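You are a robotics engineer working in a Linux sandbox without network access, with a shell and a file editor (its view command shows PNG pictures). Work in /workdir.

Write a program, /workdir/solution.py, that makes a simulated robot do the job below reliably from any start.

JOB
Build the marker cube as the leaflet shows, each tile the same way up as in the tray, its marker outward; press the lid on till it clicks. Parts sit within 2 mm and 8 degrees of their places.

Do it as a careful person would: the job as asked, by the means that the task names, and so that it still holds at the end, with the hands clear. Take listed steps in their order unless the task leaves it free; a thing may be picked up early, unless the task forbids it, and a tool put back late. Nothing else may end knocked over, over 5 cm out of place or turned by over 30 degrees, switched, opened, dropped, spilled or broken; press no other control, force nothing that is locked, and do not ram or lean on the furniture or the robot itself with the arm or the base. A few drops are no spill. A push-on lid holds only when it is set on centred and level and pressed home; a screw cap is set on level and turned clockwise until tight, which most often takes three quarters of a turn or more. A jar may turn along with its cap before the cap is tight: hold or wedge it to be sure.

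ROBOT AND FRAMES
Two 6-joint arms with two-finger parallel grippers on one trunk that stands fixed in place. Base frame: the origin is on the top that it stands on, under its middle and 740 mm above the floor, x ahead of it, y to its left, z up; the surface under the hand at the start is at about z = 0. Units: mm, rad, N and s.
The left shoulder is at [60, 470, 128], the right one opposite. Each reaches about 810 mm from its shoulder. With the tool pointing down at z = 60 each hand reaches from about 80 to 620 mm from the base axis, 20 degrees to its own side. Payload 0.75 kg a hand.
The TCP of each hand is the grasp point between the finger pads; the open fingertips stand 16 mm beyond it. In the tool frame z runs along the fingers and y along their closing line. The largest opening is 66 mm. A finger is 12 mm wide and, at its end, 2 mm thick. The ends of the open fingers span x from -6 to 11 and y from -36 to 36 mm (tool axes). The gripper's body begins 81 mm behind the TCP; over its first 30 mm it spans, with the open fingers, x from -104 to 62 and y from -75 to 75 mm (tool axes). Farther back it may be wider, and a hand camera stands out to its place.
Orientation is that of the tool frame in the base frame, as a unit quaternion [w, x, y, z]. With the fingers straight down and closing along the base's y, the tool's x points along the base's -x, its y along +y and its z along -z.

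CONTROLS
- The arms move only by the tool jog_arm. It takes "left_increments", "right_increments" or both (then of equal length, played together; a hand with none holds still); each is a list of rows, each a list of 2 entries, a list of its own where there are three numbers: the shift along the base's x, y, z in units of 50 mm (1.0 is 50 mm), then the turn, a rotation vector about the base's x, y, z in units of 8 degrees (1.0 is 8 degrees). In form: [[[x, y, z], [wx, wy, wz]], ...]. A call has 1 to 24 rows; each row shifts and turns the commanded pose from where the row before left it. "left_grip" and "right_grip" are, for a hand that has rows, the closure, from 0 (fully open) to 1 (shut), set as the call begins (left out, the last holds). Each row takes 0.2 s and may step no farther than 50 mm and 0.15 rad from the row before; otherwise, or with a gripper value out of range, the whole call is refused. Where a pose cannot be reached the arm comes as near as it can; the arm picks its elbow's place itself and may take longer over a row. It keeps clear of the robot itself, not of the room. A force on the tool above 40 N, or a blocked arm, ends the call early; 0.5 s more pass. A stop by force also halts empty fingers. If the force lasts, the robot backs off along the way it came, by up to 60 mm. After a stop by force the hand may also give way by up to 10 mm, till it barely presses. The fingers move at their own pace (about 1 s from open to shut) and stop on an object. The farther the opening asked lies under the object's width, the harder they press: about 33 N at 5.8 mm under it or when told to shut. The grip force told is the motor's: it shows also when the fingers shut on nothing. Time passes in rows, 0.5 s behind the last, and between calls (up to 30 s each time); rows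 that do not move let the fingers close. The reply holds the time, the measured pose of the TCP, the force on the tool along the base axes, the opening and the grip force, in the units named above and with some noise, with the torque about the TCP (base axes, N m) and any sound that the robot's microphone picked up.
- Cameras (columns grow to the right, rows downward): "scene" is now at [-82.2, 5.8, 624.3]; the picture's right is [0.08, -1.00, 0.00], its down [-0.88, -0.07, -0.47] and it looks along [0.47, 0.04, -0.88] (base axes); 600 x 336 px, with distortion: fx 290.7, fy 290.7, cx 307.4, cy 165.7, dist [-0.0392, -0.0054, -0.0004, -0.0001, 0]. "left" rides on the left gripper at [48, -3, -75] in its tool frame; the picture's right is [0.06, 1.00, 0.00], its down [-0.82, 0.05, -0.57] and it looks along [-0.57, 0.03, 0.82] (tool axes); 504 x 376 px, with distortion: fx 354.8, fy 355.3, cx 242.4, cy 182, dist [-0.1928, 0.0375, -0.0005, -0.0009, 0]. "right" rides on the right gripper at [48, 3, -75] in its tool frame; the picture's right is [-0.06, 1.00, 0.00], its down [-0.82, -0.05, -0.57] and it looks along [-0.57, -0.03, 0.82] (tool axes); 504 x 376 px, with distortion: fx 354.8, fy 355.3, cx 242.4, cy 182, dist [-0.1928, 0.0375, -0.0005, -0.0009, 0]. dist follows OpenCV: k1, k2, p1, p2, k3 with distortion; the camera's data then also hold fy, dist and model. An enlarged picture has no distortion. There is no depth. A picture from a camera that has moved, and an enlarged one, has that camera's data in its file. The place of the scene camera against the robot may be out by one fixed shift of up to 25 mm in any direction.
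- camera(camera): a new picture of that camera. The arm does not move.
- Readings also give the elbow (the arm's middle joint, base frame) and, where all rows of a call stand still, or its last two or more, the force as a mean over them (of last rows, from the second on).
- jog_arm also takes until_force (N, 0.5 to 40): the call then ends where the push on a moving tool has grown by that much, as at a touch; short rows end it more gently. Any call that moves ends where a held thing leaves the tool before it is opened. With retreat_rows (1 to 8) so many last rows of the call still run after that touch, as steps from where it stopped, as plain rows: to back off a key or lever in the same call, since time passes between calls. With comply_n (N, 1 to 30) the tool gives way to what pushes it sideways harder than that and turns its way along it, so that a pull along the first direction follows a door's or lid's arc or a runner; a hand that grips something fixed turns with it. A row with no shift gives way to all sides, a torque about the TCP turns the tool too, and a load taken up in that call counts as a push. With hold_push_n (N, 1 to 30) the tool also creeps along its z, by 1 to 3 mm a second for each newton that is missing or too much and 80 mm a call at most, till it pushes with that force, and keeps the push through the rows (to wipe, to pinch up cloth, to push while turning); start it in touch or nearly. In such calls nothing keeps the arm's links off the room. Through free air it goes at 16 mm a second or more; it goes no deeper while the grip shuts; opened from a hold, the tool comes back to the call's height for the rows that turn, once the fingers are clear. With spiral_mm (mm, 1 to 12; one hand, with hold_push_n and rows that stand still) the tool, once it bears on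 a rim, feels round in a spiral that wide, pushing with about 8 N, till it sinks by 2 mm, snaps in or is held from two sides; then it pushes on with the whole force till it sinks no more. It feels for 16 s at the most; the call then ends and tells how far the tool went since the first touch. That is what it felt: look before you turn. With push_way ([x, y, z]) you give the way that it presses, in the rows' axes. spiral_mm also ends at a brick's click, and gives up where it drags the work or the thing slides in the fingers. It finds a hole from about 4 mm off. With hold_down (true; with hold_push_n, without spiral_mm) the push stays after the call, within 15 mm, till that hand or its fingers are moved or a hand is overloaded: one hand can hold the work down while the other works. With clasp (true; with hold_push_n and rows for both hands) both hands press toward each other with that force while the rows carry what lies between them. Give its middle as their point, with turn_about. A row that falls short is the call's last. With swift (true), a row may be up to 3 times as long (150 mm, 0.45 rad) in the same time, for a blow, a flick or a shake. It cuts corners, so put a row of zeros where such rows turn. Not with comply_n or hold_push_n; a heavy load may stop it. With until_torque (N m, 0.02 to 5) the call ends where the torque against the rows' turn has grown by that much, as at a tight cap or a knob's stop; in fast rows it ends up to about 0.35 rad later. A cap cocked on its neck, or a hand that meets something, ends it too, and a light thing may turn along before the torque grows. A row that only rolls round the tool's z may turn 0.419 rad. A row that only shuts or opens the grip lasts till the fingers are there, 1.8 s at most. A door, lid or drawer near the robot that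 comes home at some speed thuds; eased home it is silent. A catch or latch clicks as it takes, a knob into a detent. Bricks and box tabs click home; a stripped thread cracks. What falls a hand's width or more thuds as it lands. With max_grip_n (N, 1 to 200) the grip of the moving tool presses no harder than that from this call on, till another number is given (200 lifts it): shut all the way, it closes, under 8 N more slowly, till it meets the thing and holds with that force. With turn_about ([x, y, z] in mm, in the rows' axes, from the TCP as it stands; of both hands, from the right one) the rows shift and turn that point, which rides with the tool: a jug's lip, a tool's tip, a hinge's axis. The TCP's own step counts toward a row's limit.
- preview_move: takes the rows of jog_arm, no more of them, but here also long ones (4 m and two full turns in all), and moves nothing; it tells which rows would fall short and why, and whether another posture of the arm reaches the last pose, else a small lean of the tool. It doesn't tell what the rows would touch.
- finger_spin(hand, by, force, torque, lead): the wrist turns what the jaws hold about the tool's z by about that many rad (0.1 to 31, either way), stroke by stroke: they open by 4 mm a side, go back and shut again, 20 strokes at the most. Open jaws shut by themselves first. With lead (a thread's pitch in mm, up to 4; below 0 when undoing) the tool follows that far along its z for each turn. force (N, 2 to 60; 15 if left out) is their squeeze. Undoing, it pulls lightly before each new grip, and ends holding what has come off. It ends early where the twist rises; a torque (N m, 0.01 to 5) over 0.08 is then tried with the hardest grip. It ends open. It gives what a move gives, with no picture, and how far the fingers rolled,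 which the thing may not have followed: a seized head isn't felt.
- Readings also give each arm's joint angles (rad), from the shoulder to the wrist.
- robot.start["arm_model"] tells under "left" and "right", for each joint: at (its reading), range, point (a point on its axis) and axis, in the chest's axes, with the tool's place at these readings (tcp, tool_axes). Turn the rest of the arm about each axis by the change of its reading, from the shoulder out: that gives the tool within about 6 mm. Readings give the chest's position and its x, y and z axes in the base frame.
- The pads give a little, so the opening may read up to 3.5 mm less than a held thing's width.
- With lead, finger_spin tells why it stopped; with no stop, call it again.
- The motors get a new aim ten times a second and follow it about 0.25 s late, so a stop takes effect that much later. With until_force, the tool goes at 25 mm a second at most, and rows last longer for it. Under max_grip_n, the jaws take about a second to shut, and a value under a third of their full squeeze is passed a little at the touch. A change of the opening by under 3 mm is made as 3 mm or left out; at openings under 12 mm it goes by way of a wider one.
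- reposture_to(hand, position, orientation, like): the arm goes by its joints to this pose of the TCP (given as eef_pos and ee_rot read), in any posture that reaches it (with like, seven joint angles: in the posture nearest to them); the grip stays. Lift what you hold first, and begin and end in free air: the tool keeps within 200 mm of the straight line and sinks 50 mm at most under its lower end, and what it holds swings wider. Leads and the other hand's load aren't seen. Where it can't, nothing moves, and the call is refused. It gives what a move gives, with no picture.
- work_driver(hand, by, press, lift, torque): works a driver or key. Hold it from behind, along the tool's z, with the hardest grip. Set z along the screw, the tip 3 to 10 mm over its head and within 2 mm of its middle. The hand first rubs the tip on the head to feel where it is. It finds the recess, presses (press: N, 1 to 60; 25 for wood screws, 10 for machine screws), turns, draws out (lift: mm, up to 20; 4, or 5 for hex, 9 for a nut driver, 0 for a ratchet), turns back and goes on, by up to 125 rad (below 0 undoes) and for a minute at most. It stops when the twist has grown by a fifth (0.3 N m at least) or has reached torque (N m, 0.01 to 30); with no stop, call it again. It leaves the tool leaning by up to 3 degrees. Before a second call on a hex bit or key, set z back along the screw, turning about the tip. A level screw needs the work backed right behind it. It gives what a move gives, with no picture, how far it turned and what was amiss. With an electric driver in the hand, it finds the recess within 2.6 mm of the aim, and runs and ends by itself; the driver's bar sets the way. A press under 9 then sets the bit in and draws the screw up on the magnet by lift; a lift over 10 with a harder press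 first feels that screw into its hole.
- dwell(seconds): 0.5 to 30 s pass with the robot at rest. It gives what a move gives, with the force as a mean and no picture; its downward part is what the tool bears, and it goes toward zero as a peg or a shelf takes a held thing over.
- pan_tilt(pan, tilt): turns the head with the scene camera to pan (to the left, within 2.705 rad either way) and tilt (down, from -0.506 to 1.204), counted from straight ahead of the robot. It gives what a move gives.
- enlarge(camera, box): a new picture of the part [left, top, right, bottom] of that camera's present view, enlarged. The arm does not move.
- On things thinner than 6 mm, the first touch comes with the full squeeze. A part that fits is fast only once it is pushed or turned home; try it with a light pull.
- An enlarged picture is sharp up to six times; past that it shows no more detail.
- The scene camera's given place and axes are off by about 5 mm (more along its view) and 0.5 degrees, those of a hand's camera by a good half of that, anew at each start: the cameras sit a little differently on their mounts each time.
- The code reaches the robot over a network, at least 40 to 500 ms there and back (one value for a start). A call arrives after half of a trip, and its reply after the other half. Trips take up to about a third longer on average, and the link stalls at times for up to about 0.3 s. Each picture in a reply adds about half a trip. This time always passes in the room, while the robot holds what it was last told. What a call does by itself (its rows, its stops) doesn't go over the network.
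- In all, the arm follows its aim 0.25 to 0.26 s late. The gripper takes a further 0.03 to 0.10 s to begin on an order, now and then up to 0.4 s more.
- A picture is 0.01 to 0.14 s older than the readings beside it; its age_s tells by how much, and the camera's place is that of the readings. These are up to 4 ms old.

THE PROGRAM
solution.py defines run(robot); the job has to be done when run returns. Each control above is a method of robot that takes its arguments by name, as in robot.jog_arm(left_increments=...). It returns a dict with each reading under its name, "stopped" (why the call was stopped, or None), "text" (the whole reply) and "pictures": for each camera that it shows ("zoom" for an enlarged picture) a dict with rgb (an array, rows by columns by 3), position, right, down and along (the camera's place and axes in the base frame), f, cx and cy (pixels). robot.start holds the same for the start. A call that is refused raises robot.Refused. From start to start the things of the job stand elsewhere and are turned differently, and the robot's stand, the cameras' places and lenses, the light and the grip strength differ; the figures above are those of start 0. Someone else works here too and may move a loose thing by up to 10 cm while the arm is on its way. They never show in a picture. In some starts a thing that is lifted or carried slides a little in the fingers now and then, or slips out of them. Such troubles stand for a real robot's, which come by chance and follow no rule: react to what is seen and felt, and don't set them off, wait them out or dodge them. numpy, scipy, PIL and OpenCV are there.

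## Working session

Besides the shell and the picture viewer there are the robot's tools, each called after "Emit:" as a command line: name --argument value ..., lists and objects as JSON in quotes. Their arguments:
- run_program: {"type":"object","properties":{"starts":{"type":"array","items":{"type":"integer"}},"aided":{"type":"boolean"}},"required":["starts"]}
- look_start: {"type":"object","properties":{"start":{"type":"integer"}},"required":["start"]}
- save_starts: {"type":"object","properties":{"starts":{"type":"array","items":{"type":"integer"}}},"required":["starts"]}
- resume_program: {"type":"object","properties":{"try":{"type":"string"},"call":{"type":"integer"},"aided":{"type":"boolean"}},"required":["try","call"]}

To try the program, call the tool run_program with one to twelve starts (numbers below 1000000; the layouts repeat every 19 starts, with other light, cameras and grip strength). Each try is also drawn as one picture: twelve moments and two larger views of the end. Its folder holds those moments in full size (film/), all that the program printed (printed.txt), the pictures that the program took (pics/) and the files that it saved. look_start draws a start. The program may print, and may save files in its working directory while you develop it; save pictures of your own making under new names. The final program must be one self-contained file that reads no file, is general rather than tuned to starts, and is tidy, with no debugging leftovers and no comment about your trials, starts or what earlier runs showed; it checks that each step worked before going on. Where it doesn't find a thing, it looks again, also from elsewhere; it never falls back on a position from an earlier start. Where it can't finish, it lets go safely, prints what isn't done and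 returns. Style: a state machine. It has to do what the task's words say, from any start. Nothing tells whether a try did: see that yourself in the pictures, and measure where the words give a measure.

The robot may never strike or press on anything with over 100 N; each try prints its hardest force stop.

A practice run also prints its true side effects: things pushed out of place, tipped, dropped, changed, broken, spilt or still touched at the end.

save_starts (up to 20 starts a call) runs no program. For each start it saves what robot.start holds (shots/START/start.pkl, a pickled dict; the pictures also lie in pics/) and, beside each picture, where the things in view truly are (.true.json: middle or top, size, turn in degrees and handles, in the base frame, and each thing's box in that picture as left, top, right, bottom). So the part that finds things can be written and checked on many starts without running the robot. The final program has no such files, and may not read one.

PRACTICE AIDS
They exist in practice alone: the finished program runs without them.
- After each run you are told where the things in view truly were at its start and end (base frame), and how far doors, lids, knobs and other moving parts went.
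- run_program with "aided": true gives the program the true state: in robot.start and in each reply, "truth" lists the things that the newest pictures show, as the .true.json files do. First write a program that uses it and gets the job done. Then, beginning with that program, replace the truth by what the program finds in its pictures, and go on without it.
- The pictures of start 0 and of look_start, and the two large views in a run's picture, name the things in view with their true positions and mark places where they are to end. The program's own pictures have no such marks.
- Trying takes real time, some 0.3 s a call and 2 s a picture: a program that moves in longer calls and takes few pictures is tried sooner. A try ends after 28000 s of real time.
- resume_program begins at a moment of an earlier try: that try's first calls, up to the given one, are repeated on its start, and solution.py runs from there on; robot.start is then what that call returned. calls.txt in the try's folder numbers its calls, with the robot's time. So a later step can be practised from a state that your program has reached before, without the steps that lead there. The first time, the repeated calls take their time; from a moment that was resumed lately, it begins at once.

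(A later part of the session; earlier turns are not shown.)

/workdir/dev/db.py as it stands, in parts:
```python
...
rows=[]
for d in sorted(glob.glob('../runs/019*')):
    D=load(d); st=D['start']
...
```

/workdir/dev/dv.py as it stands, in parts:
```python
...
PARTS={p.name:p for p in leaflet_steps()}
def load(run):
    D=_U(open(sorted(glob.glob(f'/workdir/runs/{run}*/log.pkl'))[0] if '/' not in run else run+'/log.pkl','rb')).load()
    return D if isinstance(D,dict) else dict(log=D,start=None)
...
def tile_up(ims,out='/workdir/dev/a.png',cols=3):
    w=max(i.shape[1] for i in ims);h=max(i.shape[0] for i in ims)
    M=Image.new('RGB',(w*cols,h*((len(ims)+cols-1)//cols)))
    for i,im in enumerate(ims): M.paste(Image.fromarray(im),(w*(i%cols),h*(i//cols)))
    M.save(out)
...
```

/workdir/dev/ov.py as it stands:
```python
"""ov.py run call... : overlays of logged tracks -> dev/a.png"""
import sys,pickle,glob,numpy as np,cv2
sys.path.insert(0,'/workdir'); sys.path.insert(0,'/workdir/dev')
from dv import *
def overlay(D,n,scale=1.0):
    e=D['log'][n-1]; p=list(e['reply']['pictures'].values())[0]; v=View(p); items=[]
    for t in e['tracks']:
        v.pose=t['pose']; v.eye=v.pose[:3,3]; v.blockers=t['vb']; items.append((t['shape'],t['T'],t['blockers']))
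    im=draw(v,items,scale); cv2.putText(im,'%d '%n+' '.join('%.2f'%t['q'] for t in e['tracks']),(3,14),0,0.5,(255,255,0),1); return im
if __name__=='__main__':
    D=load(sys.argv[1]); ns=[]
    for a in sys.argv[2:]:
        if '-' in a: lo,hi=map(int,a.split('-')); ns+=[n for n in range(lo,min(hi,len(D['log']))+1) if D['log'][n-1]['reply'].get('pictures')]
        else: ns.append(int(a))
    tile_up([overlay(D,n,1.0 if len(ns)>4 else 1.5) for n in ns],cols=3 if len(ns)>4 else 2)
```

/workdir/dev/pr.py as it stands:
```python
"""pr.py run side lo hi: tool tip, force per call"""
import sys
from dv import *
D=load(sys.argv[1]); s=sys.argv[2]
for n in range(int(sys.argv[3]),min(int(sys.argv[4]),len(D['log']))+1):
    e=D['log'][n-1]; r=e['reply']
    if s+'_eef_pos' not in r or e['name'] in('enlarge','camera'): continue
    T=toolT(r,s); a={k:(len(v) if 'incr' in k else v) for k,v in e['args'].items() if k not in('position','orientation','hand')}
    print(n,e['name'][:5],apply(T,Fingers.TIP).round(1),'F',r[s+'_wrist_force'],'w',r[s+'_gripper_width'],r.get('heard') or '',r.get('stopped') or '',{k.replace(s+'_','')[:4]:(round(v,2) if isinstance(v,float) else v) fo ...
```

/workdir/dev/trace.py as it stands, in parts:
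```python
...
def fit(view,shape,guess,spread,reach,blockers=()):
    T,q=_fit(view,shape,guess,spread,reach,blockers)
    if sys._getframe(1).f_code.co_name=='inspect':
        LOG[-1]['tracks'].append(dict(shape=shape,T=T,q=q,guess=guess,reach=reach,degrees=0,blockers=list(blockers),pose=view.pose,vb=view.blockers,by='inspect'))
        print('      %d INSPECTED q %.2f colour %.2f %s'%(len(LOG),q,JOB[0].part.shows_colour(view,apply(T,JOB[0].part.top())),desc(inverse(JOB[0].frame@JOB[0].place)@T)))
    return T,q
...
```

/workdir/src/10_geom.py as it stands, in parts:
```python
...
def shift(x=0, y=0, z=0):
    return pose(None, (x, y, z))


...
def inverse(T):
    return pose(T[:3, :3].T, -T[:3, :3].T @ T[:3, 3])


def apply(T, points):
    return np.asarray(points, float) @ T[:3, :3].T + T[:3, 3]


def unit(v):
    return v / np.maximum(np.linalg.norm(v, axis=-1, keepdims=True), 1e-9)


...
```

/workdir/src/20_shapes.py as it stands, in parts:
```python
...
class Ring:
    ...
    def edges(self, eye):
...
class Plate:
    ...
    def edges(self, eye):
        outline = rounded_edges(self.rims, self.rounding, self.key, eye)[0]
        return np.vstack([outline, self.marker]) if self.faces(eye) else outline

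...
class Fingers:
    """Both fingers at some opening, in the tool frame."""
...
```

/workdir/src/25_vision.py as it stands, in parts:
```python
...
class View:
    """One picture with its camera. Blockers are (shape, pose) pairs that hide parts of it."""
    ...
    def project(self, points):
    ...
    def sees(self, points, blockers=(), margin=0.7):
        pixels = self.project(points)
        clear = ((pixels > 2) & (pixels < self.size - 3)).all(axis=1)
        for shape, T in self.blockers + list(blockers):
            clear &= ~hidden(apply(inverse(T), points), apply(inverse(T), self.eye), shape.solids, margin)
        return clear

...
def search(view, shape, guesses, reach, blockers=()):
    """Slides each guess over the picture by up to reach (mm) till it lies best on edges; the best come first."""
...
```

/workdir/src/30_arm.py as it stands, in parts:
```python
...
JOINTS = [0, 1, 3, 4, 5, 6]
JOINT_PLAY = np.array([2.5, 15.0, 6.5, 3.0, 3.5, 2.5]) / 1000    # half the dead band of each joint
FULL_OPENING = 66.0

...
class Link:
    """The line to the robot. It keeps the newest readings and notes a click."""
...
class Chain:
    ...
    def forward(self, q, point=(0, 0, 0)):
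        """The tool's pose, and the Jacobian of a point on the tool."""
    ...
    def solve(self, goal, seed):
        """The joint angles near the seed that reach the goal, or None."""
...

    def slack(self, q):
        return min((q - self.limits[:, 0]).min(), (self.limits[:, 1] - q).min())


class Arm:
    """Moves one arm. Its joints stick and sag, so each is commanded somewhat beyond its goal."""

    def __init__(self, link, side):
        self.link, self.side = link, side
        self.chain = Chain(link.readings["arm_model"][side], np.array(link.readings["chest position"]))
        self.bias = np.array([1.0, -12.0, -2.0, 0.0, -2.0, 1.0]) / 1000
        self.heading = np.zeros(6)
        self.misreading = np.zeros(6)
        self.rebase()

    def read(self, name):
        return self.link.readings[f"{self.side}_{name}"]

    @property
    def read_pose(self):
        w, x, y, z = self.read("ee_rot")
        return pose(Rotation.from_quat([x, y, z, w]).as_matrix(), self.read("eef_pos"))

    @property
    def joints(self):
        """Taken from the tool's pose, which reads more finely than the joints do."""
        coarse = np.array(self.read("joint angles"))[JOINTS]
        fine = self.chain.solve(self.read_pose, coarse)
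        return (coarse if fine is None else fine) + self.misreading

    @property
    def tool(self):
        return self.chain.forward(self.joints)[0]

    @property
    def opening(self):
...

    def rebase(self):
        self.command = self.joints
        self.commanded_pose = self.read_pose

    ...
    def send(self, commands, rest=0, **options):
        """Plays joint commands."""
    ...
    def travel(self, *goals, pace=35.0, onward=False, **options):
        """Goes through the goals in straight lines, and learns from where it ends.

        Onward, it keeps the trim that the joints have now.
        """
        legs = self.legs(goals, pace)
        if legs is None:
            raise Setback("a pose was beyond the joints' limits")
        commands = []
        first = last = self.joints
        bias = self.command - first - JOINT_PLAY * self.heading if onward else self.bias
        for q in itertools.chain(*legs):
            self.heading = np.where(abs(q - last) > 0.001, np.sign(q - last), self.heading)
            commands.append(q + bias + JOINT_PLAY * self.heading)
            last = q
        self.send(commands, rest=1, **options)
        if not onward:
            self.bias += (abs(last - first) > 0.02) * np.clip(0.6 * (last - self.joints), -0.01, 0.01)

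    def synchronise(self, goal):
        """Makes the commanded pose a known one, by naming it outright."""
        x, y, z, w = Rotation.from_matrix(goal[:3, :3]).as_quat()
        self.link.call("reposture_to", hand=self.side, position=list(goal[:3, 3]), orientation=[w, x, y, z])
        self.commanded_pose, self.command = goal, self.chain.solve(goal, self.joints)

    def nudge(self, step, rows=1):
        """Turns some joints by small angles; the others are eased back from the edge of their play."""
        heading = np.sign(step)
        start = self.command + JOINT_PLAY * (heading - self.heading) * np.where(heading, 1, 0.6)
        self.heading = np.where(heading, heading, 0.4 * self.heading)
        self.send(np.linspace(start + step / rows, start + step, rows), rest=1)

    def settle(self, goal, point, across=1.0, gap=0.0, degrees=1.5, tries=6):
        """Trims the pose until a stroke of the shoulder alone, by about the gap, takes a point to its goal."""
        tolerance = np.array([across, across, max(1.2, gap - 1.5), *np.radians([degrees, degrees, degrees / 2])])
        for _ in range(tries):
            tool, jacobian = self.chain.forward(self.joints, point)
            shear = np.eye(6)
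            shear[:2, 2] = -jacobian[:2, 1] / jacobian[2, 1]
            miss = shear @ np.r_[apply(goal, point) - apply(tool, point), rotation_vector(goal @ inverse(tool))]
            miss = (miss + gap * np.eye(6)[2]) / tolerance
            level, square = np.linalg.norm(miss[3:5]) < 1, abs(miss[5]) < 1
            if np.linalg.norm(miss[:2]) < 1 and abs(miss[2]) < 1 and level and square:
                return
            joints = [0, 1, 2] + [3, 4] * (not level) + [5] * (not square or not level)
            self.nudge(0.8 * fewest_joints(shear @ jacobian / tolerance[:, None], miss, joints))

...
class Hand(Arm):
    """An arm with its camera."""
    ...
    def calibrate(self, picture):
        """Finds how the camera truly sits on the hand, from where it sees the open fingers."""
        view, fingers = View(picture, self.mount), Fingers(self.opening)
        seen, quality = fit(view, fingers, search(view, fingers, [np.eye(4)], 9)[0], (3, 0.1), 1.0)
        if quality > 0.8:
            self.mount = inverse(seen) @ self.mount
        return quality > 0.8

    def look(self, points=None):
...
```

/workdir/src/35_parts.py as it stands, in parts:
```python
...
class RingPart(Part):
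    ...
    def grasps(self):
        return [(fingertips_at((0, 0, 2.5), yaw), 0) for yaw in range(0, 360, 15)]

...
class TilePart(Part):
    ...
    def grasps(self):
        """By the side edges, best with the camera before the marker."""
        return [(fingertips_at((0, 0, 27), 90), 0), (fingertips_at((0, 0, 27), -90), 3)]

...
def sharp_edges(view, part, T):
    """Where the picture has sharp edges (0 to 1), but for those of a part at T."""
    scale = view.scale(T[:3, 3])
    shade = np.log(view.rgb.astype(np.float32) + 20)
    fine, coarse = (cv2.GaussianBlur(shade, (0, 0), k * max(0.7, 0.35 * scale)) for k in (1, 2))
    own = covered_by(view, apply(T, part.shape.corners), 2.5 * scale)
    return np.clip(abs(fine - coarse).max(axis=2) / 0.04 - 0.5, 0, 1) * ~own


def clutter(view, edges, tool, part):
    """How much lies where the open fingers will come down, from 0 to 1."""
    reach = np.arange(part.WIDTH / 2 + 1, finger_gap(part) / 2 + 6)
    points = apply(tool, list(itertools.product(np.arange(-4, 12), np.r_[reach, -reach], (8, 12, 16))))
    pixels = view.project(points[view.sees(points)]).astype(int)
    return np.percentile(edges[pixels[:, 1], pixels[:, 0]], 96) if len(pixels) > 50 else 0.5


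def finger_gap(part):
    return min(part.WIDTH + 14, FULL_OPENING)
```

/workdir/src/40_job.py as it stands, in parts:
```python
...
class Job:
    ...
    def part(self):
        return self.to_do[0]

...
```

```bash
cd /workdir/dev; python - <<'E'
import numpy as np
np.set_printoptions(suppress=True,precision=0,linewidth=200)
R=np.load('/workdir/dev/db.npy')
m=(R[:,0]==22)
for r in R[m]:
    if r[2]==1 and r[1]<30: print(int(r[1]),'LR'[int(1-r[2])],int(r[3]),int(r[4]),r[5:11]*1000,int(r[23]),r[24:30]*1000)
from dv import *
D=load('../runs/019_start22')
for n in range(12,18):
    e=D['log'][n-1]; print(n,e['name'],{k:v for k,v in e['reply'].items() if k not in('pictures','text') and not k.startswith(('right','chest','head'))})
E
head -32 ../runs/019_start22/printed.txt | cut -c1-200
```

```text
13 L 350 76 [ 7. -4.  1. -0.  2.  8.] 12 [1432.   71. 2013.  -24. 1018.  707.]
15 L 361 39 [ 1. -5.  2. -0. -8.  1.] 3 [1407.  175. 2014.  -30.  920.  688.]
17 L 365 25 [ 4.  3.  5. -5. -9. 13.] 5 [1423.  210. 2022.  -53.  873.  712.]
18 L 365 25 [-3. 15.  2. -4. -7. 11.] 2 [1423.  211. 2022.  -53.  873.  712.]
19 L 365 25 [-6. 27.  0. -3. -6.  6.] 2 [1423.  211. 2022.  -53.  873.  717.]
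20 L 365 25 [-7. 38. -0. -6. -5.  8.] 2 [1422.  211. 2022.  -49.  872.  715.]
21 L 365 25 [ -7.  47.   9. -11.  -7.  12.] 2 [1419.  212. 2020.  -45.  874.  710.]
22 L 365 25 [ -9.  57.  11. -11.  -7.  13.] 2 [1419.  213. 2020.  -45.  874.  710.]
23 L 365 25 [-11.  67.  14. -11.  -8.  13.] 2 [1419.  213. 2019.  -45.  875.  710.]
24 L 365 25 [-11.  68.  13. -14.  -6.  15.] 4 [1419.  212. 2021.  -41.  873.  707.]
25 L 379 62 [-4. 15. 19. -9. -2. 14.] 4 [1423.  142. 1976.  -32.  913.  701.]
26 L 535 97 [-36.   8.  61.  59. -25. -31.] 17 [1321.  627. 1078. -102. 1368. 1594.]
28 L 532 79 [-37.   2.  61.  65. -29. -35.] 7 [1315.  634. 1125. -104. 1324. 1600.]
12 enlarge {'stopped': None, '1.59 times; it has an f, cx and cy of its own': ''}
13 jog_arm {'stopped': None, 'clock': 19.7, 'left_eef_pos': [112.6, 123.6, 76.5], 'left_ee_rot': [0.019, 0.36, 0.933, -0.013], 'left_wrist_force': [1.8, -2.6, 7.2], 'left_moment': [0.31, 0.03, -0.02], 'left_gripper_width': 40.0, 'left_gripper_force': 0.0, 'left_joint angles': [1.431, 0.072, 0.0, 2.011, -0.024, 1.018, 0.705], 'left_elbow': [70.9, 390.0, 422.8], "left joints allow a turn about the tool's z of": [3.665, -2.269]}
14 camera {'stopped': None, 'taken': ''}
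15 jog_arm {'stopped': None, 'clock': 21.4, 'left_eef_pos': [123.8, 113.6, 39.8], 'left_ee_rot': [0.019, 0.36, 0.933, -0.008], 'left_wrist_force': [-0.6, 4.8, 3.4], 'left_moment': [0.34, 0.11, 0.03], 'left_gripper_width': 40.0, 'left_gripper_force': 0.0, 'left_joint angles': [1.407, 0.176, 0.0, 2.012, -0.03, 0.922, 0.689], 'left_elbow': [77.8, 360.0, 413.1], "left joints allow a turn about the tool's z of": [3.665, -2.269]}
16 enlarge {'stopped': None, '2.75 times; it has an f, cx and cy of its own': ''}
17 jog_arm {'stopped': None, 'clock': 23.5, 'left_eef_pos': [121.7, 110.1, 25.3], 'left_ee_rot': [0.027, 0.363, 0.931, -0.006], 'left_wrist_force': [1.9, -3.9, 15.2], 'left_moment': [0.23, 0.36, -0.09], 'left_gripper_width': 39.3, 'left_gripper_force': 0.2, 'left_joint angles': [1.422, 0.211, 0.0, 2.019, -0.052, 0.876, 0.712], 'left_elbow': [78.0, 349.9, 409.0], "left joints allow a turn about the tool's z of": [3.665, -2.269]}
0 PREPARE brass ballast t=0
4 SURVEY brass ballast t=9
      7 best_frame [0.72] [208.11 -27.12  13.39] yaw -75.0 tilt [0.  0.2]
      8 recognise [0.88] [120.7  117.29  10.01] yaw 4.0 tilt [-1.3  1.1]
   plan left source [123.56 118.86   2.  ] yaw 4.0 tilt [-1.3  1.1] tool yaw -41 tip [0.  0.  2.5] place yaw 15
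9 SIGHT_FRAME brass ballast t=10
      11 best_frame [0.86] [215.68 -28.65  -5.29] yaw -73.9 tilt [ 0.  -2.8]
12 APPROACH brass ballast t=16
      14 recognise [0.9] [112.91 115.26  -0.84] yaw 4.0 tilt [-1.7  0.5]
      16 approach Ring q 0.95 [112.66 116.11   0.72] yaw 4.0 tilt [-0.7 -0.6]
16 GRASP brass ballast t=21
   settle 6 left [-0.51 -2.85  5.33]
25 CARRY brass ballast t=34
      27 best_frame [0.82] [200.35 -29.42  -4.11] yaw -74.1 tilt [-0.3 -0.1]
27 ENGAGE brass ballast t=39
   29 in frame [-9.6  -7.67 52.53] yaw -0.5 tilt [-3.5 -1.3] z 58.53 F [2.2, -8.2, 4.2] tip [ 0.1  -0.41  8.08]
   settle 2 left [-0.15 -0.25  3.4 ]
   33 in frame [-0.4   0.63 37.57] yaw -0.1 tilt [ 0.2 -0.9] z 43.57 F [-1.6, 5.7, 0.8] tip [ 0.05 -0.35  8.23]
   35 in frame [ 0.12  0.42 33.68] yaw -0.1 tilt [-0.6 -1.9] z 39.68 F [-1.7, 10.4, 2.8] tip [ 0.03 -0.32  8.14]
   37 in frame [-1.75 -6.58 45.22] yaw -0.1 tilt [-2.6 -1.1] z 51.22 F [0.6, 0.9, -6.7] tip [ 0.07 -0.33  8.06]
   settle 2 left [-0.03 -1.31  3.78]
   41 in frame [-0.57  0.38 36.83] yaw 0.0 tilt [-0.4 -0.7] z 42.83 F [-1.0, 2.9, 2.2] tip [ 0.05 -0.33  8.12]
   43 in frame [-0.17  0.02 32.54] yaw 0.1 tilt [-0.4 -0.8] z 38.54 F [0.1, -0.4, 3.7] tip [ 0.01 -0.29  8.18]
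43 RELEASE brass ballast t=55
   45 in frame [ 0.33  0.08 19.03] yaw 0.3 tilt [ 0.2 -0.4] z 25.03 F [0.9, -1.3, 4.4] tip [ 0.01 -0.28  8.23]
46 INSPECT brass ballast t=59
      48 INSPECTED q 0.90 colour 1.00 [-0.03  0.04 -0.11] yaw 0.0 tilt [0.3 0.9]
48 SURVEY rubber damper t=61
      50 best_frame [0.71] [207.1  -26.26  13.19] yaw -74.9 tilt [0.1 0.2]
      51 recognise [0.97] [ 92.64 230.37  12.55] yaw -4.0 tilt [ 1.6 -1. ]
   plan left source [ 95.92 234.43   2.  ] yaw -4.0 tilt [ 1.6 -1. ] tool yaw -4 tip [0.  0.  2.5] place yaw 15
52 APPROACH rubber damper t=65
```

```bash
cd /workdir/dev; python pr.py ../runs/019_start22 left 13 28; python - <<'E'
from dv import *
from ov import overlay
D=load('../runs/019_start22')
ims=[overlay(D,n,1.0) for n in (8,14,16)]
tile_up(ims)
for n in (24,25): print(D['log'][n-1]['reply']['text'][:1500])
E
```

```text
13 jog_a [110.4 125.4  60. ] F [1.8, -2.6, 7.2] w 40.0   {'incr': 12, 'grip': 0.39}
15 jog_a [121.7 115.5  23.3] F [-0.6, 4.8, 3.4] w 40.0   {'incr': 3}
17 jog_a [119.8 112.    8.7] F [1.9, -3.9, 15.2] w 39.3   {'incr': 5}
18 jog_a [119.9 111.9   8.7] F [-2.9, 10.8, 15.2] w 39.6   {'incr': 2}
19 jog_a [119.9 111.9   8.7] F [-3.1, 10.0, 20.4] w 39.8   {'incr': 2}
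20 jog_a [119.9 111.7   8.6] F [-3.5, 7.7, 30.5] w 39.6   {'incr': 2}
21 jog_a [120.  111.7   8.5] F [-3.8, 11.8, 32.2] w 39.8   {'incr': 2}
22 jog_a [120.1 111.6   8.4] F [-4.7, 10.6, 38.6] w 39.8   {'incr': 2}
23 jog_a [120.2 111.5   8.6] F [-0.8, -2.7, 6.9] w 39.8   {'incr': 2}
24 jog_a [119.7 111.7   8.5] F [0.2, -2.8, 6.3] w 25.3   {'incr': 4, 'grip': 1.0, 'max_': 18}
25 jog_a [119.2  95.5  45.6] F [0.2, 1.1, -8.6] w 25.3   {'incr': 4}
26 jog_a [210.2 -45.5  80.8] F [-2.2, 8.0, -1.2] w 24.8   {'incr': 17}
28 jog_a [212.4 -41.4  63.2] F [2.2, -8.2, 4.2] w 24.8   {'incr': 7}
clock: 32.5
left_eef_pos: [121.7, 109.8, 25.1]
left_ee_rot: [0.023, 0.36, 0.933, -0.008]
left_wrist_force: [0.2, -2.8, 6.3]
left_mean force: [-0.7, -1.32, 4.91]
left_moment: [0.32, -0.01, 0.01]
left_gripper_width: 25.3
left_gripper_force: 15.9
left_joint angles: [1.417, 0.211, 0.0, 2.019, -0.04, 0.874, 0.707]
left_elbow: [78.0, 349.9, 409.0]
right_eef_pos: [198.9, -301.1, 228.6]
right_ee_rot: [-0.001, 0.002, 1.0, -0.002]
right_wrist_force: [2.4, 2.0, 0.7]
right_mean force: [1.46, 1.26, 0.92]
right_moment: [0.06, 0.06, 0.04]
right_gripper_width: 66.0
right_gripper_force: 0.1
right_joint angles: [0.883, -0.461, 0.0, 2.014, 0.0, 1.593, 0.885]
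right_elbow: [8.9, -531.9, 422.9]
left joints allow a turn about the tool's z of: [3.665, -2.269]
chest position: [0.1, -0.1, 128.1]
chest axes: [[1.0, 0.0, 0.0], [0.0, 1.0, 0.0], [0.0, 0.0, 1.0]]
head pan, tilt: [-0.002, 1.199]
clock: 34.0
left_eef_pos: [121.1, 94.9, 62.3]
left_ee_rot: [0.039, 0.361, 0.931, -0.042]
left_wrist_force: [0.2, 1.1, -8.6]
left_moment: [-0.32, -0.12, -0.03]
left_gripper_width: 25.3
left_gripper_force: 15.5
left_joint angles: [1.422, 0.141, 0.0, 1.976, -0.033, 0.915, 0.702]
left_elbow: [75.0, 369.9, 417.0]
right_eef_pos: [198.8, -301.2, 228.6]
right_ee_rot: [-0.001, 0.002, 1.0, -0.002]
right_wrist_force: [1.9, 0.5, 0.8]
right_moment: [0.07, 0.02, 0.02]
right_gripper_width: 66.0
right_gripper_force: 0.0
right_joint angles: [0.883, -0.461, 0.0, 2.014, 0.0, 1.593, 0.885]
right_elbow: [8.9, -531.9, 422.9]
left joints allow a turn about the tool's z of: [3.665, -2.269]
chest position: [0.1, -0.1, 128.1]
chest axes: [[1.0, 0.0, 0.0], [0.0, 1.0, 0.0], [0.0, 0.0, 1.0]]
head pan, tilt: [-0.002, 1.199]
```

View /workdir/dev/a.png

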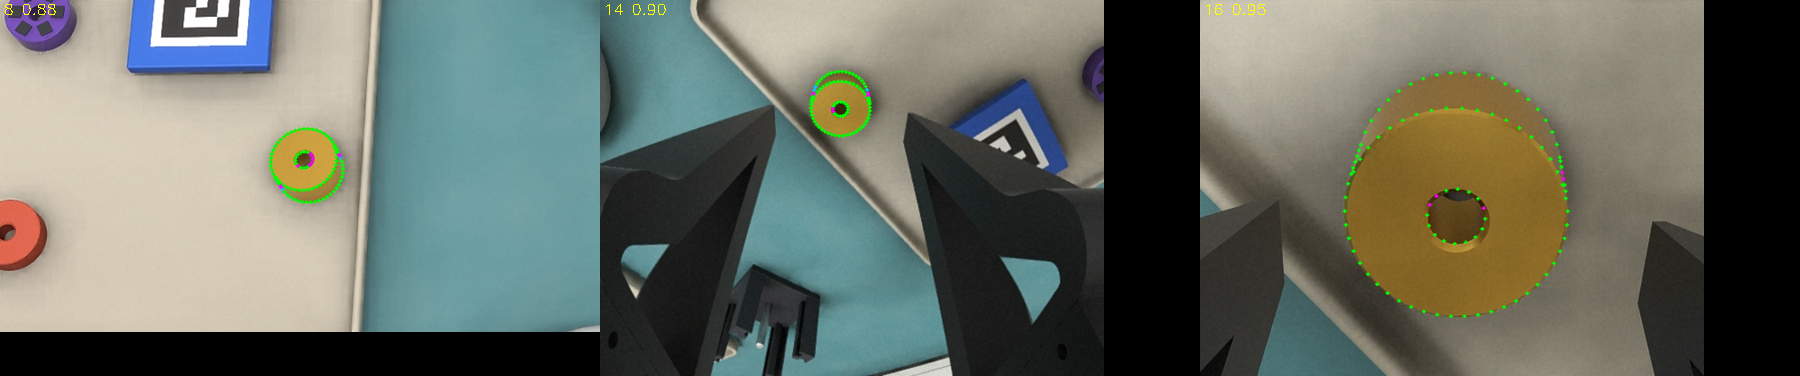

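```bash
cd /workdir/dev; python - <<'E'
import numpy as np
np.set_printoptions(suppress=True,precision=1,linewidth=200)
R=np.load('/workdir/dev/db.npy'); R=R[R[:,0]!=22]
reach=R[:,3]; res=R[:,5:11]*1000; dq=R[:,11:17]*1000; n=R[:,23]; z=R[:,4]; q=R[:,24:30]
def rob(A,y):
    w=np.ones(len(y))
    for _ in range(20):
        x=np.linalg.lstsq(A*w[:,None],y*w,rcond=None)[0]; r=y-A@x; s=1.48*np.median(abs(r)); w=1/np.sqrt(1+(r/(2*s))**2)
    return x,s,r
for j in range(6):
    for name,sel in(('short',n<=7),('long',n>7)):
        m=sel&(abs(dq[:,j])>6)
        h=np.sign(dq[m,j]); r=(reach[m]-400)/100
        x,s,rr=rob(np.c_[np.ones(m.sum()),r,h,h*r],res[m,j]); print(j,name,m.sum(),x,'sd %.1f'%s)
m=(n<=7)&(abs(dq[:,1])>6); h=np.sign(dq[m,1]); r=(reach[m]-400)/100
x,s,rr=rob(np.c_[np.ones(m.sum()),r,h,h*r],res[m,1])
for st in np.unique(R[:,0]):
    print(int(st),[ '%5.1f'%np.median(rr[(R[m,0]==st)&(R[m,2]==sd)&(h==g)]) for sd in(1,0) for g in(1,-1) if ((R[m,0]==st)&(R[m,2]==sd)&(h==g)).any()])
for k in range(2,8):
    print('rows',k,[ '%4d %5.1f'%((( n[m]==k)&(h==g)).sum(),np.median(rr[(n[m]==k)&(h==g)])) for g in(1,-1) if ((n[m]==k)&(h==g)).any()])
E
```

```text
0 short 203 [-0.   0.3  2.4 -0.2] sd 2.8
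0 long 215 [ 0.8  1.   1.2 -0.7] sd 3.0
1 short 615 [-20.   -4.2  18.1   2.3] sd 3.8
1 long 215 [-7.9  0.8  5.1 -3.4] sd 4.5
2 short 624 [-5.5 -0.3  6.8 -0.6] sd 4.4
2 long 216 [-2.3  0.5  3.5  0.5] sd 5.3
3 short 286 [ 0.2 -0.2  1.7 -0.2] sd 2.6
3 long 163 [0.4 0.2 0.7 0.2] sd 2.2
4 short 589 [ 0.4  0.1  3.6 -0.5] sd 4.7
4 long 216 [-0.5 -1.1  1.9 -0.4] sd 4.1
5 short 331 [-0.2  0.3  2.2 -0. ] sd 4.5
5 long 214 [ 0.   0.6  2.  -0.3] sd 4.5
13 ['  1.0', ' -1.4', ' -0.8', ' -2.0']
14 ['  1.8', ' -2.0', ' -1.0', ' -5.4']
15 [' -2.3', '  0.0']
16 ['  2.0', '  0.5', '  0.2', ' -1.5']
17 [' -0.3', '  3.4', ' -1.0', ' -1.6']
18 ['  0.8', '  1.5', ' -2.5', ' -3.5']
19 [' -0.4', ' -1.7', '  0.1', ' -1.6']
20 ['  0.2', ' -2.9', '  2.7', '  0.2']
21 [' -0.1', ' -2.0', '  0.0', '  2.7']
23 [' -3.5', '  2.2', '  2.0', '  5.9']
24 ['  0.1', '  1.6', '  0.5', '  1.9']
rows 2 ['  72  -1.2', '  37   1.1']
rows 3 [' 117  -0.4', '  90  -0.5']
rows 4 [' 113   1.3', '  30  -0.2']
rows 5 ['  95   0.2', '   5  -3.4']
rows 6 ['   8  -2.4', '   4   6.6']
rows 7 ['  11  -0.4', '  33  -0.2']
```

```bash
cd /workdir/dev; cat > t6.py <<'E'
from dv import *
class R: pass
ims=[]
for d in sorted(glob.glob('../runs/01[89]*')):
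    D=load(d); r=R(); r.start=D['start']; link=Link(r); out=[]
    for s in('left','right'):
        h=Hand(link,s); m0=h.mount.copy(); pic=r.start['pictures'][s]
        view,f=View(pic,h.mount),Fingers(h.opening)
        seen,q=fit(view,f,search(view,f,[np.eye(4)],9)[0],(3,0.1),1.0)
        # check on the first approach picture
        chk=[]
        for n,e in enumerate(D['log']):
            p=e['reply'].get('pictures',{})
            if e['name']=='camera' and s in p and e['last'][s+'_gripper_force']<2 and len(chk)<2:
                v=View(p[s],m0); f2=Fingers(e['last'][s+'_gripper_width']); s2,q2=fit(v,f2,search(v,f2,[np.eye(4)],9)[0],(3,0.1),1.0); chk.append('%s %.2f'%(s2[:3,3].round(1),q2))
        print(d[-7:],s[0],seen[:3,3].round(1),'%.2f'%q,'|',*chk)
E
python t6.py; grep -n "tip" ../runs/019_start18/printed.txt | head -12 | cut -c1-170
```

```text
start10 l [-1.5 -1.7 -2.6] 0.97 | [-1.5 -1.7 -2.5] 0.94 [-1.6 -1.7 -2.1] 0.97
start10 r [ 4.7 -0.   2.2] 0.39 | [ 4.1 -0.2  0.7] 0.54 [ 5.9  2.4 -3.6] 0.61
start11 l [-5.1 -1.5  0.4] 0.88 | [-5.1 -1.5  0.6] 1.00 [-5.  -1.5  0.4] 0.97
start11 r [-1.6  2.7 -0.9] 0.97 | [-1.6  2.7 -0.8] 1.00 [-1.5  2.7 -0.8] 0.99
start12 l [ 0.7  1.1 -0.1] 0.86 | [ 0.7  1.1 -0.1] 0.97 [ 0.8  1.  -0.1] 0.89
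start12 r [-5.5  0.3 -0.6] 0.49 | [-5.5  0.3 -0.5] 0.47 [-5.5  0.3 -0.5] 0.51
_start7 l [ 1.3  2.2 -4.1] 0.70 | [ 1.8  2.5 -5.4] 0.99 [ 1.7  2.5 -5.3] 0.97
_start7 r [-4.2  2.5  2.3] 1.00 | [-4.7  2.4 -0.6] 0.47 [-4.2  2.4  2.5] 0.99
_start8 l [1.8 0.2 0.7] 1.00 | [1.8 0.2 0.8] 0.97 [1.9 0.3 0.9] 0.93
_start8 r [-2.6 -0.   0.6] 0.94 | [-2.6 -0.   0.7] 0.96 [-2.5 -0.   0.6] 1.00
_start9 l [-1.2  0.4  0.5] 0.95 | [-1.2  0.4  0.4] 0.95 [-1.3  0.4  0.7] 0.95
_start9 r [ 1.9  0.4 -1.4] 0.91 | [ 1.9  0.4 -1.3] 0.96 [ 1.8  0.4 -1. ] 0.97
start13 l [-1.1 -1.   6. ] 0.99 | [-0.5 -1.6  4.2] 0.65 [-1.1 -1.1  6.3] 0.97
start13 r [ 3.5 -2.5  2. ] 1.00 | [ 3.5 -2.4  2.1] 0.88 [ 3.4 -2.5  2.5] 0.99
start14 l [-0.9 -0.3 -4.4] 0.99 | [-1.7 -1.  -2. ] 0.64 [-0.9 -0.3 -4.5] 0.97
start14 r [-0.9 -2.4  5.2] 0.97 | [-0.9 -2.4  5.2] 0.96 [-0.9 -2.4  5.2] 0.94
start15 l [-1.  -2.5 -3.3] 0.96 | [-1.1 -2.5 -3.1] 0.93 [-1.1 -2.5 -2.9] 0.99
start15 r [-0.7 -0.8  2.8] 0.99 |
start16 l [ 0.6 -0.1 -1.5] 0.90 | [ 0.6 -0.  -1.4] 0.96 [ 0.7 -0.1 -1.5] 0.94
start16 r [ 1.8 -0.6  2.2] 0.99 | [ 1.8 -0.6  2.2] 0.99 [ 2.  -0.6  1.9] 1.00
start17 l [-0.8 -2.4 -1.5] 0.96 | [-0.8 -2.4 -1.5] 0.93 [-0.8 -2.4 -1.3] 1.00
start17 r [-0.7 -2.4  3. ] 0.99 | [-0.7 -2.4  3. ] 0.94 [-0.6 -2.4  3. ] 1.00
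start18 l [-4.9  3.7 -0. ] 0.53 | [-4.9  3.7  0.2] 0.50 [-4.9  3.7  0.3] 0.50
start18 r [-0.9 -1.  -1.3] 0.97 | [-0.9 -1.  -1.2] 0.93 [-0.9 -1.  -1.2] 1.00
start19 l [ 5.3 -2.5  2.7] 0.40 | [ 7.4 -0.7 -5.4] 1.00 [4.3 2.1 2.7] 0.44
start19 r [-2.2 -0.5 -2.4] 0.97 | [-2.2 -0.5 -2.4] 0.95 [-2.  -0.5 -2.7] 1.00
start20 l [ 1.2 -2.4 -3.9] 1.00 | [ 0.4 -3.2 -1.3] 0.66 [ 1.5 -2.4 -4.2] 0.97
start20 r [-5.2  1.4  1.9] 0.97 | [-5.7  1.4 -0.9] 0.51 [-4.9  1.4  1.6] 1.00
start21 l [-2.8 -0.1 -4.6] 0.96 | [-2.8 -0.1 -4.5] 0.96 [-2.6 -0.1 -4.8] 1.00
start21 r [ 2.1  1.7 -3.5] 1.00 | [ 2.1  1.6 -3.4] 0.97 [ 2.   1.6 -3.1] 0.99
start22 l [-1.8 -1.   5.6] 0.95 | [-1.8 -1.   5.7] 1.00 [-1.7 -0.9  5.7] 0.95
start22 r [-2.9 -3.7  0.9] 0.89 | [-2.9 -3.7  1.1] 0.97 [-2.9 -3.7  0.7] 0.81
start23 l [1.6 1.9 0.9] 0.97 | [1.5 1.9 0.9] 0.91 [1.7 1.9 1.2] 0.84
start23 r [ 0.3  0.7 -1.4] 0.81 | [ 0.3  0.6 -1.4] 0.97 [ 0.5  0.6 -1.7] 1.00
start24 l [ 1.4 -2.3  1.7] 1.00 | [ 1.4 -2.3  1.7] 0.95 [ 1.3 -2.3  2.1] 0.84
start24 r [-0.3 -2.5  0.1] 0.88 | [-0.3 -2.6  0.1] 0.94 [-0.4 -2.6  0.2] 0.99
5:   plan left source [104.36  16.42   2.  ] yaw -0.0 tilt [-0.2  0.8] tool yaw -0 tip [0.  0.  2.5] place yaw 33
16:   30 in frame [ 0.32  0.83 40.68] yaw 0.0 tilt [ 0.3 -0. ] z 46.68 F [0.4, -3.5, 4.6] tip [-0.68 -3.73  4.73]
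18:   33 in frame [-0.19 -0.32 33.56] yaw 0.0 tilt [ 1.  -0.1] z 39.56 F [0.2, 3.4, 7.1] tip [-0.71 -3.75  4.75]
19:   35 in frame [ 0.13  0.43 26.95] yaw 0.0 tilt [ 1.4 -0.3] z 32.95 F [1.2, 0.2, 4.2] tip [-0.74 -3.75  4.84]
22:   37 in frame [-0.16 -0.04 22.7 ] yaw -0.4 tilt [ 0.1 -0.9] z 28.70 F [5.2, -15.6, 3.7] tip [-0.77 -3.75  4.88]
28:   plan left source [ 93.   245.74   2.  ] yaw -7.0 tilt [ 2.2 -0.9] tool yaw -7 tip [0.  0.  2.5] place yaw 32
37:   plan left source [127.53 195.24   2.  ] yaw -3.5 tilt [ 1.7 -1.7] tool yaw 27 tip [0.  0.  2.5] place yaw 32
48:   68 in frame [ 0.53  1.44 25.34] yaw -0.4 tilt [ 0.2 -1.1] z 45.34 F [0.4, -4.3, 6.9] tip [ 0.55 -4.24  6.47]
51:   71 in frame [ 0.73 -0.21 18.17] yaw -0.6 tilt [ 0.8 -1.4] z 38.17 F [-1.3, 3.1, 5.5] tip [ 0.44 -4.29  6.78]
55:   73 in frame [ 1.27  0.33 17.68] yaw -0.6 tilt [  7.1 -11.5] z 37.68 F [0.8, -4.5, 17.5] tip [-0.73 -4.67  2.34]
61:   plan left source [188.37 242.53   2.01] yaw 9.5 tilt [ 2.1 -1.8] tool yaw -5 tip [0.  0.  2.5] place yaw 31
70:   97 in frame [ 0.05  0.8  16.43] yaw 0.2 tilt [ 0.7 -0.1] z 45.43 F [0.7, -1.0, 4.0] tip [ 0.04 -3.88  4.27]
```

```bash
cd /workdir; cp -r src dev/src_019; python - <<'E'
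import re
def sub(f,a,b,n=1):
    s=open(f).read(); assert s.count(a)>=1,(f,a); open(f,'w').write(s.replace(a,b,n))
f='src/30_arm.py'
sub(f,'''JOINT_PLAY = np.array([2.5, 15.0, 6.5, 3.0, 3.5, 2.5]) / 1000    # half the dead band of each joint
''','')
sub(f,'''    def slack(self, q):
        return min((q - self.limits[:, 0]).min(), (self.limits[:, 1] - q).min())
''','''    def slack(self, q):
        return min((q - self.limits[:, 0]).min(), (self.limits[:, 1] - q).min())

    def reach(self, T):
        return np.linalg.norm(T[:2, 3] - self.points[0, :2])

    def lead(self, q, heading):
        """How far beyond q the joints are commanded: for their sag, and for their friction the way they head."""
        reach = self.reach(self.forward(q)[0])
        sag = np.array([0, -3.2 - 0.042 * reach, -5.5, 0, 0, 0])
        friction = np.array([2.4, 8.9 + 0.023 * reach, 6.7, 2.2, 3.5, 2.3])
        return (sag + friction * heading) / 1000
''')
sub(f,'''        self.bias = np.array([1.0, -12.0, -2.0, 0.0, -2.0, 1.0]) / 1000
''','')
sub(f,'''    def rebase(self):''','''    @property
    def trim(self):
        """By how much the joints trail their commands beyond what is usual."""
        return self.command - self.joints - self.chain.lead(self.joints, self.heading)

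    @property
    def blocked(self):
        return self.trim[1] > 0.02

    def rebase(self):''')
sub(f,'''        """Goes through the goals in straight lines, and learns from where it ends.

        Onward, it keeps the trim that the joints have now.
        """''','''        """Goes through the goals in straight lines. Onward, it keeps the trim that the joints have now."""''')
sub(f,'''        commands = []
        first = last = self.joints
        bias = self.command - first - JOINT_PLAY * self.heading if onward else self.bias
        for q in itertools.chain(*legs):
            self.heading = np.where(abs(q - last) > 0.001, np.sign(q - last), self.heading)
            commands.append(q + bias + JOINT_PLAY * self.heading)
            last = q
        self.send(commands, rest=1, **options)
        if not onward:
            self.bias += (abs(last - first) > 0.02) * np.clip(0.6 * (last - self.joints), -0.01, 0.01)
''','''        commands, last, trim = [], self.joints, self.trim * onward
        for q in itertools.chain(*legs):
            self.heading = np.where(abs(q - last) > 0.001, np.sign(q - last), self.heading)
            commands.append(q + self.chain.lead(q, self.heading) + trim)
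            last = q
        self.send(commands, rest=1, **options)
''')
sub(f,'''        self.commanded_pose, self.command = goal, self.chain.solve(goal, self.joints)
''','''        self.commanded_pose, self.command = goal, self.chain.solve(goal, self.joints) + self.misreading
''')
sub(f,'''        heading = np.sign(step)
        start = self.command + JOINT_PLAY * (heading - self.heading) * np.where(heading, 1, 0.6)
        self.heading = np.where(heading, heading, 0.4 * self.heading)
        self.send(''','''        trim, self.heading = self.trim, np.where(step, np.sign(step), 0.4 * self.heading)
        start = self.joints + self.chain.lead(self.joints, self.heading) + trim
        self.send(''')
sub(f,'''            if np.linalg.norm(miss[:2]) < 1 and abs(miss[2]) < 1 and level and square:
                return
''','''            if np.linalg.norm(miss[:2]) < 1 and abs(miss[2]) < 1 and level and square or self.blocked:
                return
''')
sub(f,'''        seen, quality = fit(view, fingers, search(view, fingers, [np.eye(4)], 9)[0], (3, 0.1), 1.0)
        if quality > 0.8:
            self.mount = inverse(seen) @ self.mount
        return quality > 0.8
''','''        sight = unit(fingers.centre - view.eye)
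        guesses = search(view, fingers, [shift(*sight * depth) for depth in np.arange(-12, 13, 1.5)], 11)
        seen, quality = max((fit(view, fingers, T, (3, 0.1), 1.0) for T in guesses[:5]), key=lambda item: item[1])
        if quality > 0.78:
            self.mount = inverse(seen) @ self.mount
        return quality > 0.78
''')
E
cd dev; cat > t6.py <<'E'
from dv import *
class R: pass
for d in sorted(glob.glob('../runs/%s*'%sys.argv[1])):
    D=load(d); r=R(); r.start=D['start']; link=Link(r); out=[]
    for s in('left','right'):
        h=Hand(link,s); m0=h.mount.copy(); t=time.time(); ok=h.calibrate(r.start['pictures'][s])
        seen=m0@inverse(h.mount); v=View(r.start['pictures'][s],h.mount); q=fit(v,Fingers(h.opening),np.eye(4),(3,0.1),0.6)[1]
        out.append('%s %s %.2f %.1fs'%(ok,seen[:3,3].round(1),q,time.time()-t))
    print(d[-7:],*out)
E
python t6.py '01[89]'
```

```text
start10 True [-1.5 -1.7 -2.6] 0.97 0.1s True [ 6.4  1.9 -5.4] 0.99 0.1s
start11 True [-5.1 -1.5  0.4] 0.89 0.1s True [-1.6  2.7 -0.9] 0.97 0.1s
start12 True [ 0.7  1.1 -0.1] 0.85 0.1s True [-4.8  0.4  3.8] 0.89 0.1s
_start7 True [ 1.8  2.5 -5.4] 0.91 0.1s True [-4.2  2.5  2.3] 1.00 0.1s
_start8 True [1.9 0.2 0.7] 1.00 0.1s True [-2.6 -0.   0.6] 0.94 0.1s
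_start9 True [-1.2  0.4  0.5] 0.91 0.1s True [ 1.9  0.4 -1.4] 0.90 0.1s
start13 True [-1.1 -1.   6. ] 0.99 0.1s True [ 3.5 -2.5  2. ] 1.00 0.1s
start14 True [-0.9 -0.3 -4.4] 0.99 0.1s True [-0.9 -2.4  5.2] 0.97 0.1s
start15 True [-1.  -2.5 -3.3] 0.95 0.1s True [-0.7 -0.8  2.8] 0.99 0.1s
start16 True [ 0.6 -0.1 -1.5] 0.90 0.1s True [ 1.8 -0.6  2.2] 0.99 0.1s
start17 True [-0.8 -2.4 -1.5] 0.96 0.1s True [-0.7 -2.4  3. ] 0.99 0.1s
start18 True [-4.3  3.7  3.8] 0.95 0.1s True [-0.9 -1.  -1.3] 0.97 0.1s
start19 True [ 7.4 -0.7 -5.5] 0.99 0.1s True [-2.2 -0.5 -2.4] 0.97 0.1s
start20 True [ 1.2 -2.4 -3.9] 1.00 0.1s True [-5.2  1.4  1.9] 0.99 0.1s
start21 True [-2.8 -0.1 -4.6] 0.96 0.1s True [ 2.1  1.7 -3.5] 1.00 0.1s
start22 True [-1.8 -1.   5.6] 0.95 0.1s True [-2.9 -3.7  0.9] 0.90 0.1s
start23 True [1.6 1.9 0.9] 0.97 0.1s True [ 0.3  0.7 -1.4] 0.81 0.1s
start24 True [ 1.4 -2.3  1.7] 1.00 0.1s True [-0.3 -2.5  0.1] 0.89 0.1s
```

```bash
cd /workdir; cat > dev/sub.py <<'E'
def sub(f,a,b,n=1):
    f='/workdir/src/'+f if '/' not in f else f
    s=open(f).read(); assert s.count(a)>=1,(f,a); open(f,'w').write(s.replace(a,b,n))
E
cd dev; python - <<'E'
from sub import sub
f='35_parts.py'
sub(f,'''    """Where the picture has sharp edges (0 to 1), but for those of a part at T."""''','''    """How near each pixel is to sharp edges (0 to 1), but for those of a part at T."""''')
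sub(f,'''    return np.clip(abs(fine - coarse).max(axis=2) / 0.04 - 0.5, 0, 1) * ~own
''','''    return cv2.GaussianBlur(np.clip(abs(fine - coarse).max(axis=2) / 0.04 - 0.5, 0, 1) * ~own, (0, 0), 3.5 * scale)
''')
sub(f,'''    reach = np.arange(part.WIDTH / 2 + 1, finger_gap(part) / 2 + 6)
    points = apply(tool, list(itertools.product(np.arange(-4, 12), np.r_[reach, -reach], (8, 12, 16))))
    pixels = view.project(points[view.sees(points)]).astype(int)
    return np.percentile(edges[pixels[:, 1], pixels[:, 0]], 96) if len(pixels) > 50 else 0.5
''','''    reach = np.linspace(part.WIDTH / 2 + 2, finger_gap(part) / 2 + 4, 5)
    points = apply(tool, list(itertools.product((-3, 1, 6, 10), np.r_[reach, -reach], (10, 16))))
    pixels = view.project(points[view.sees(points)]).astype(int)
    return edges[pixels[:, 1], pixels[:, 0]].max() if len(pixels) > 40 else 0.3
''')
E
cat > t7.py <<'E'
from dv import *
ims=[]
for d in sorted(glob.glob('../runs/019*')):
    D=load(d)
    for n,e in enumerate(D['log']):
        ts=[t for t in e['tracks'] if t['by']=='recognise' and e['args'].get('camera')=='scene' and isinstance(t['shape'],Ring)]
        if not ts: continue
        t=max(ts,key=lambda t:t['q']); part=[p for p in PARTS.values() if p.shape is t['shape']][0]
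        if t['q']<0.6: continue
        v=View(e['reply']['pictures']['zoom']); E=sharp_edges(v,part,t['T'])
        c=np.array([clutter(v,E,t['T']@g,part) for g,_ in part.grasps()])
        if c.max()>0.15:
            im=v.rgb.copy(); im[...,2]=np.clip(im[...,2]+E*400,0,255)
            for (g,_),cc in list(zip(part.grasps(),c))[:12]:
                for s in(-1,1):
                    u=v.project(apply(t['T']@g,[3.5,s*26,16])); cv2.putText(im,'%d'%round(10*cc),(int(u[0])-4,int(u[1])+4),0,0.45,(0,0,0),1)
            u=v.project(t['T'][:3,3]).astype(int); im=np.pad(im,((120,120),(120,120),(0,0)))[u[1]:u[1]+240,u[0]:u[0]+240]; cv2.putText(im,d[-2:],(3,14),0,0.5,(255,255,0),1); ims.append(im)
print(len(ims)); tile_up(ims[:24],cols=6)
E
python t7.py
```

```text
5
```

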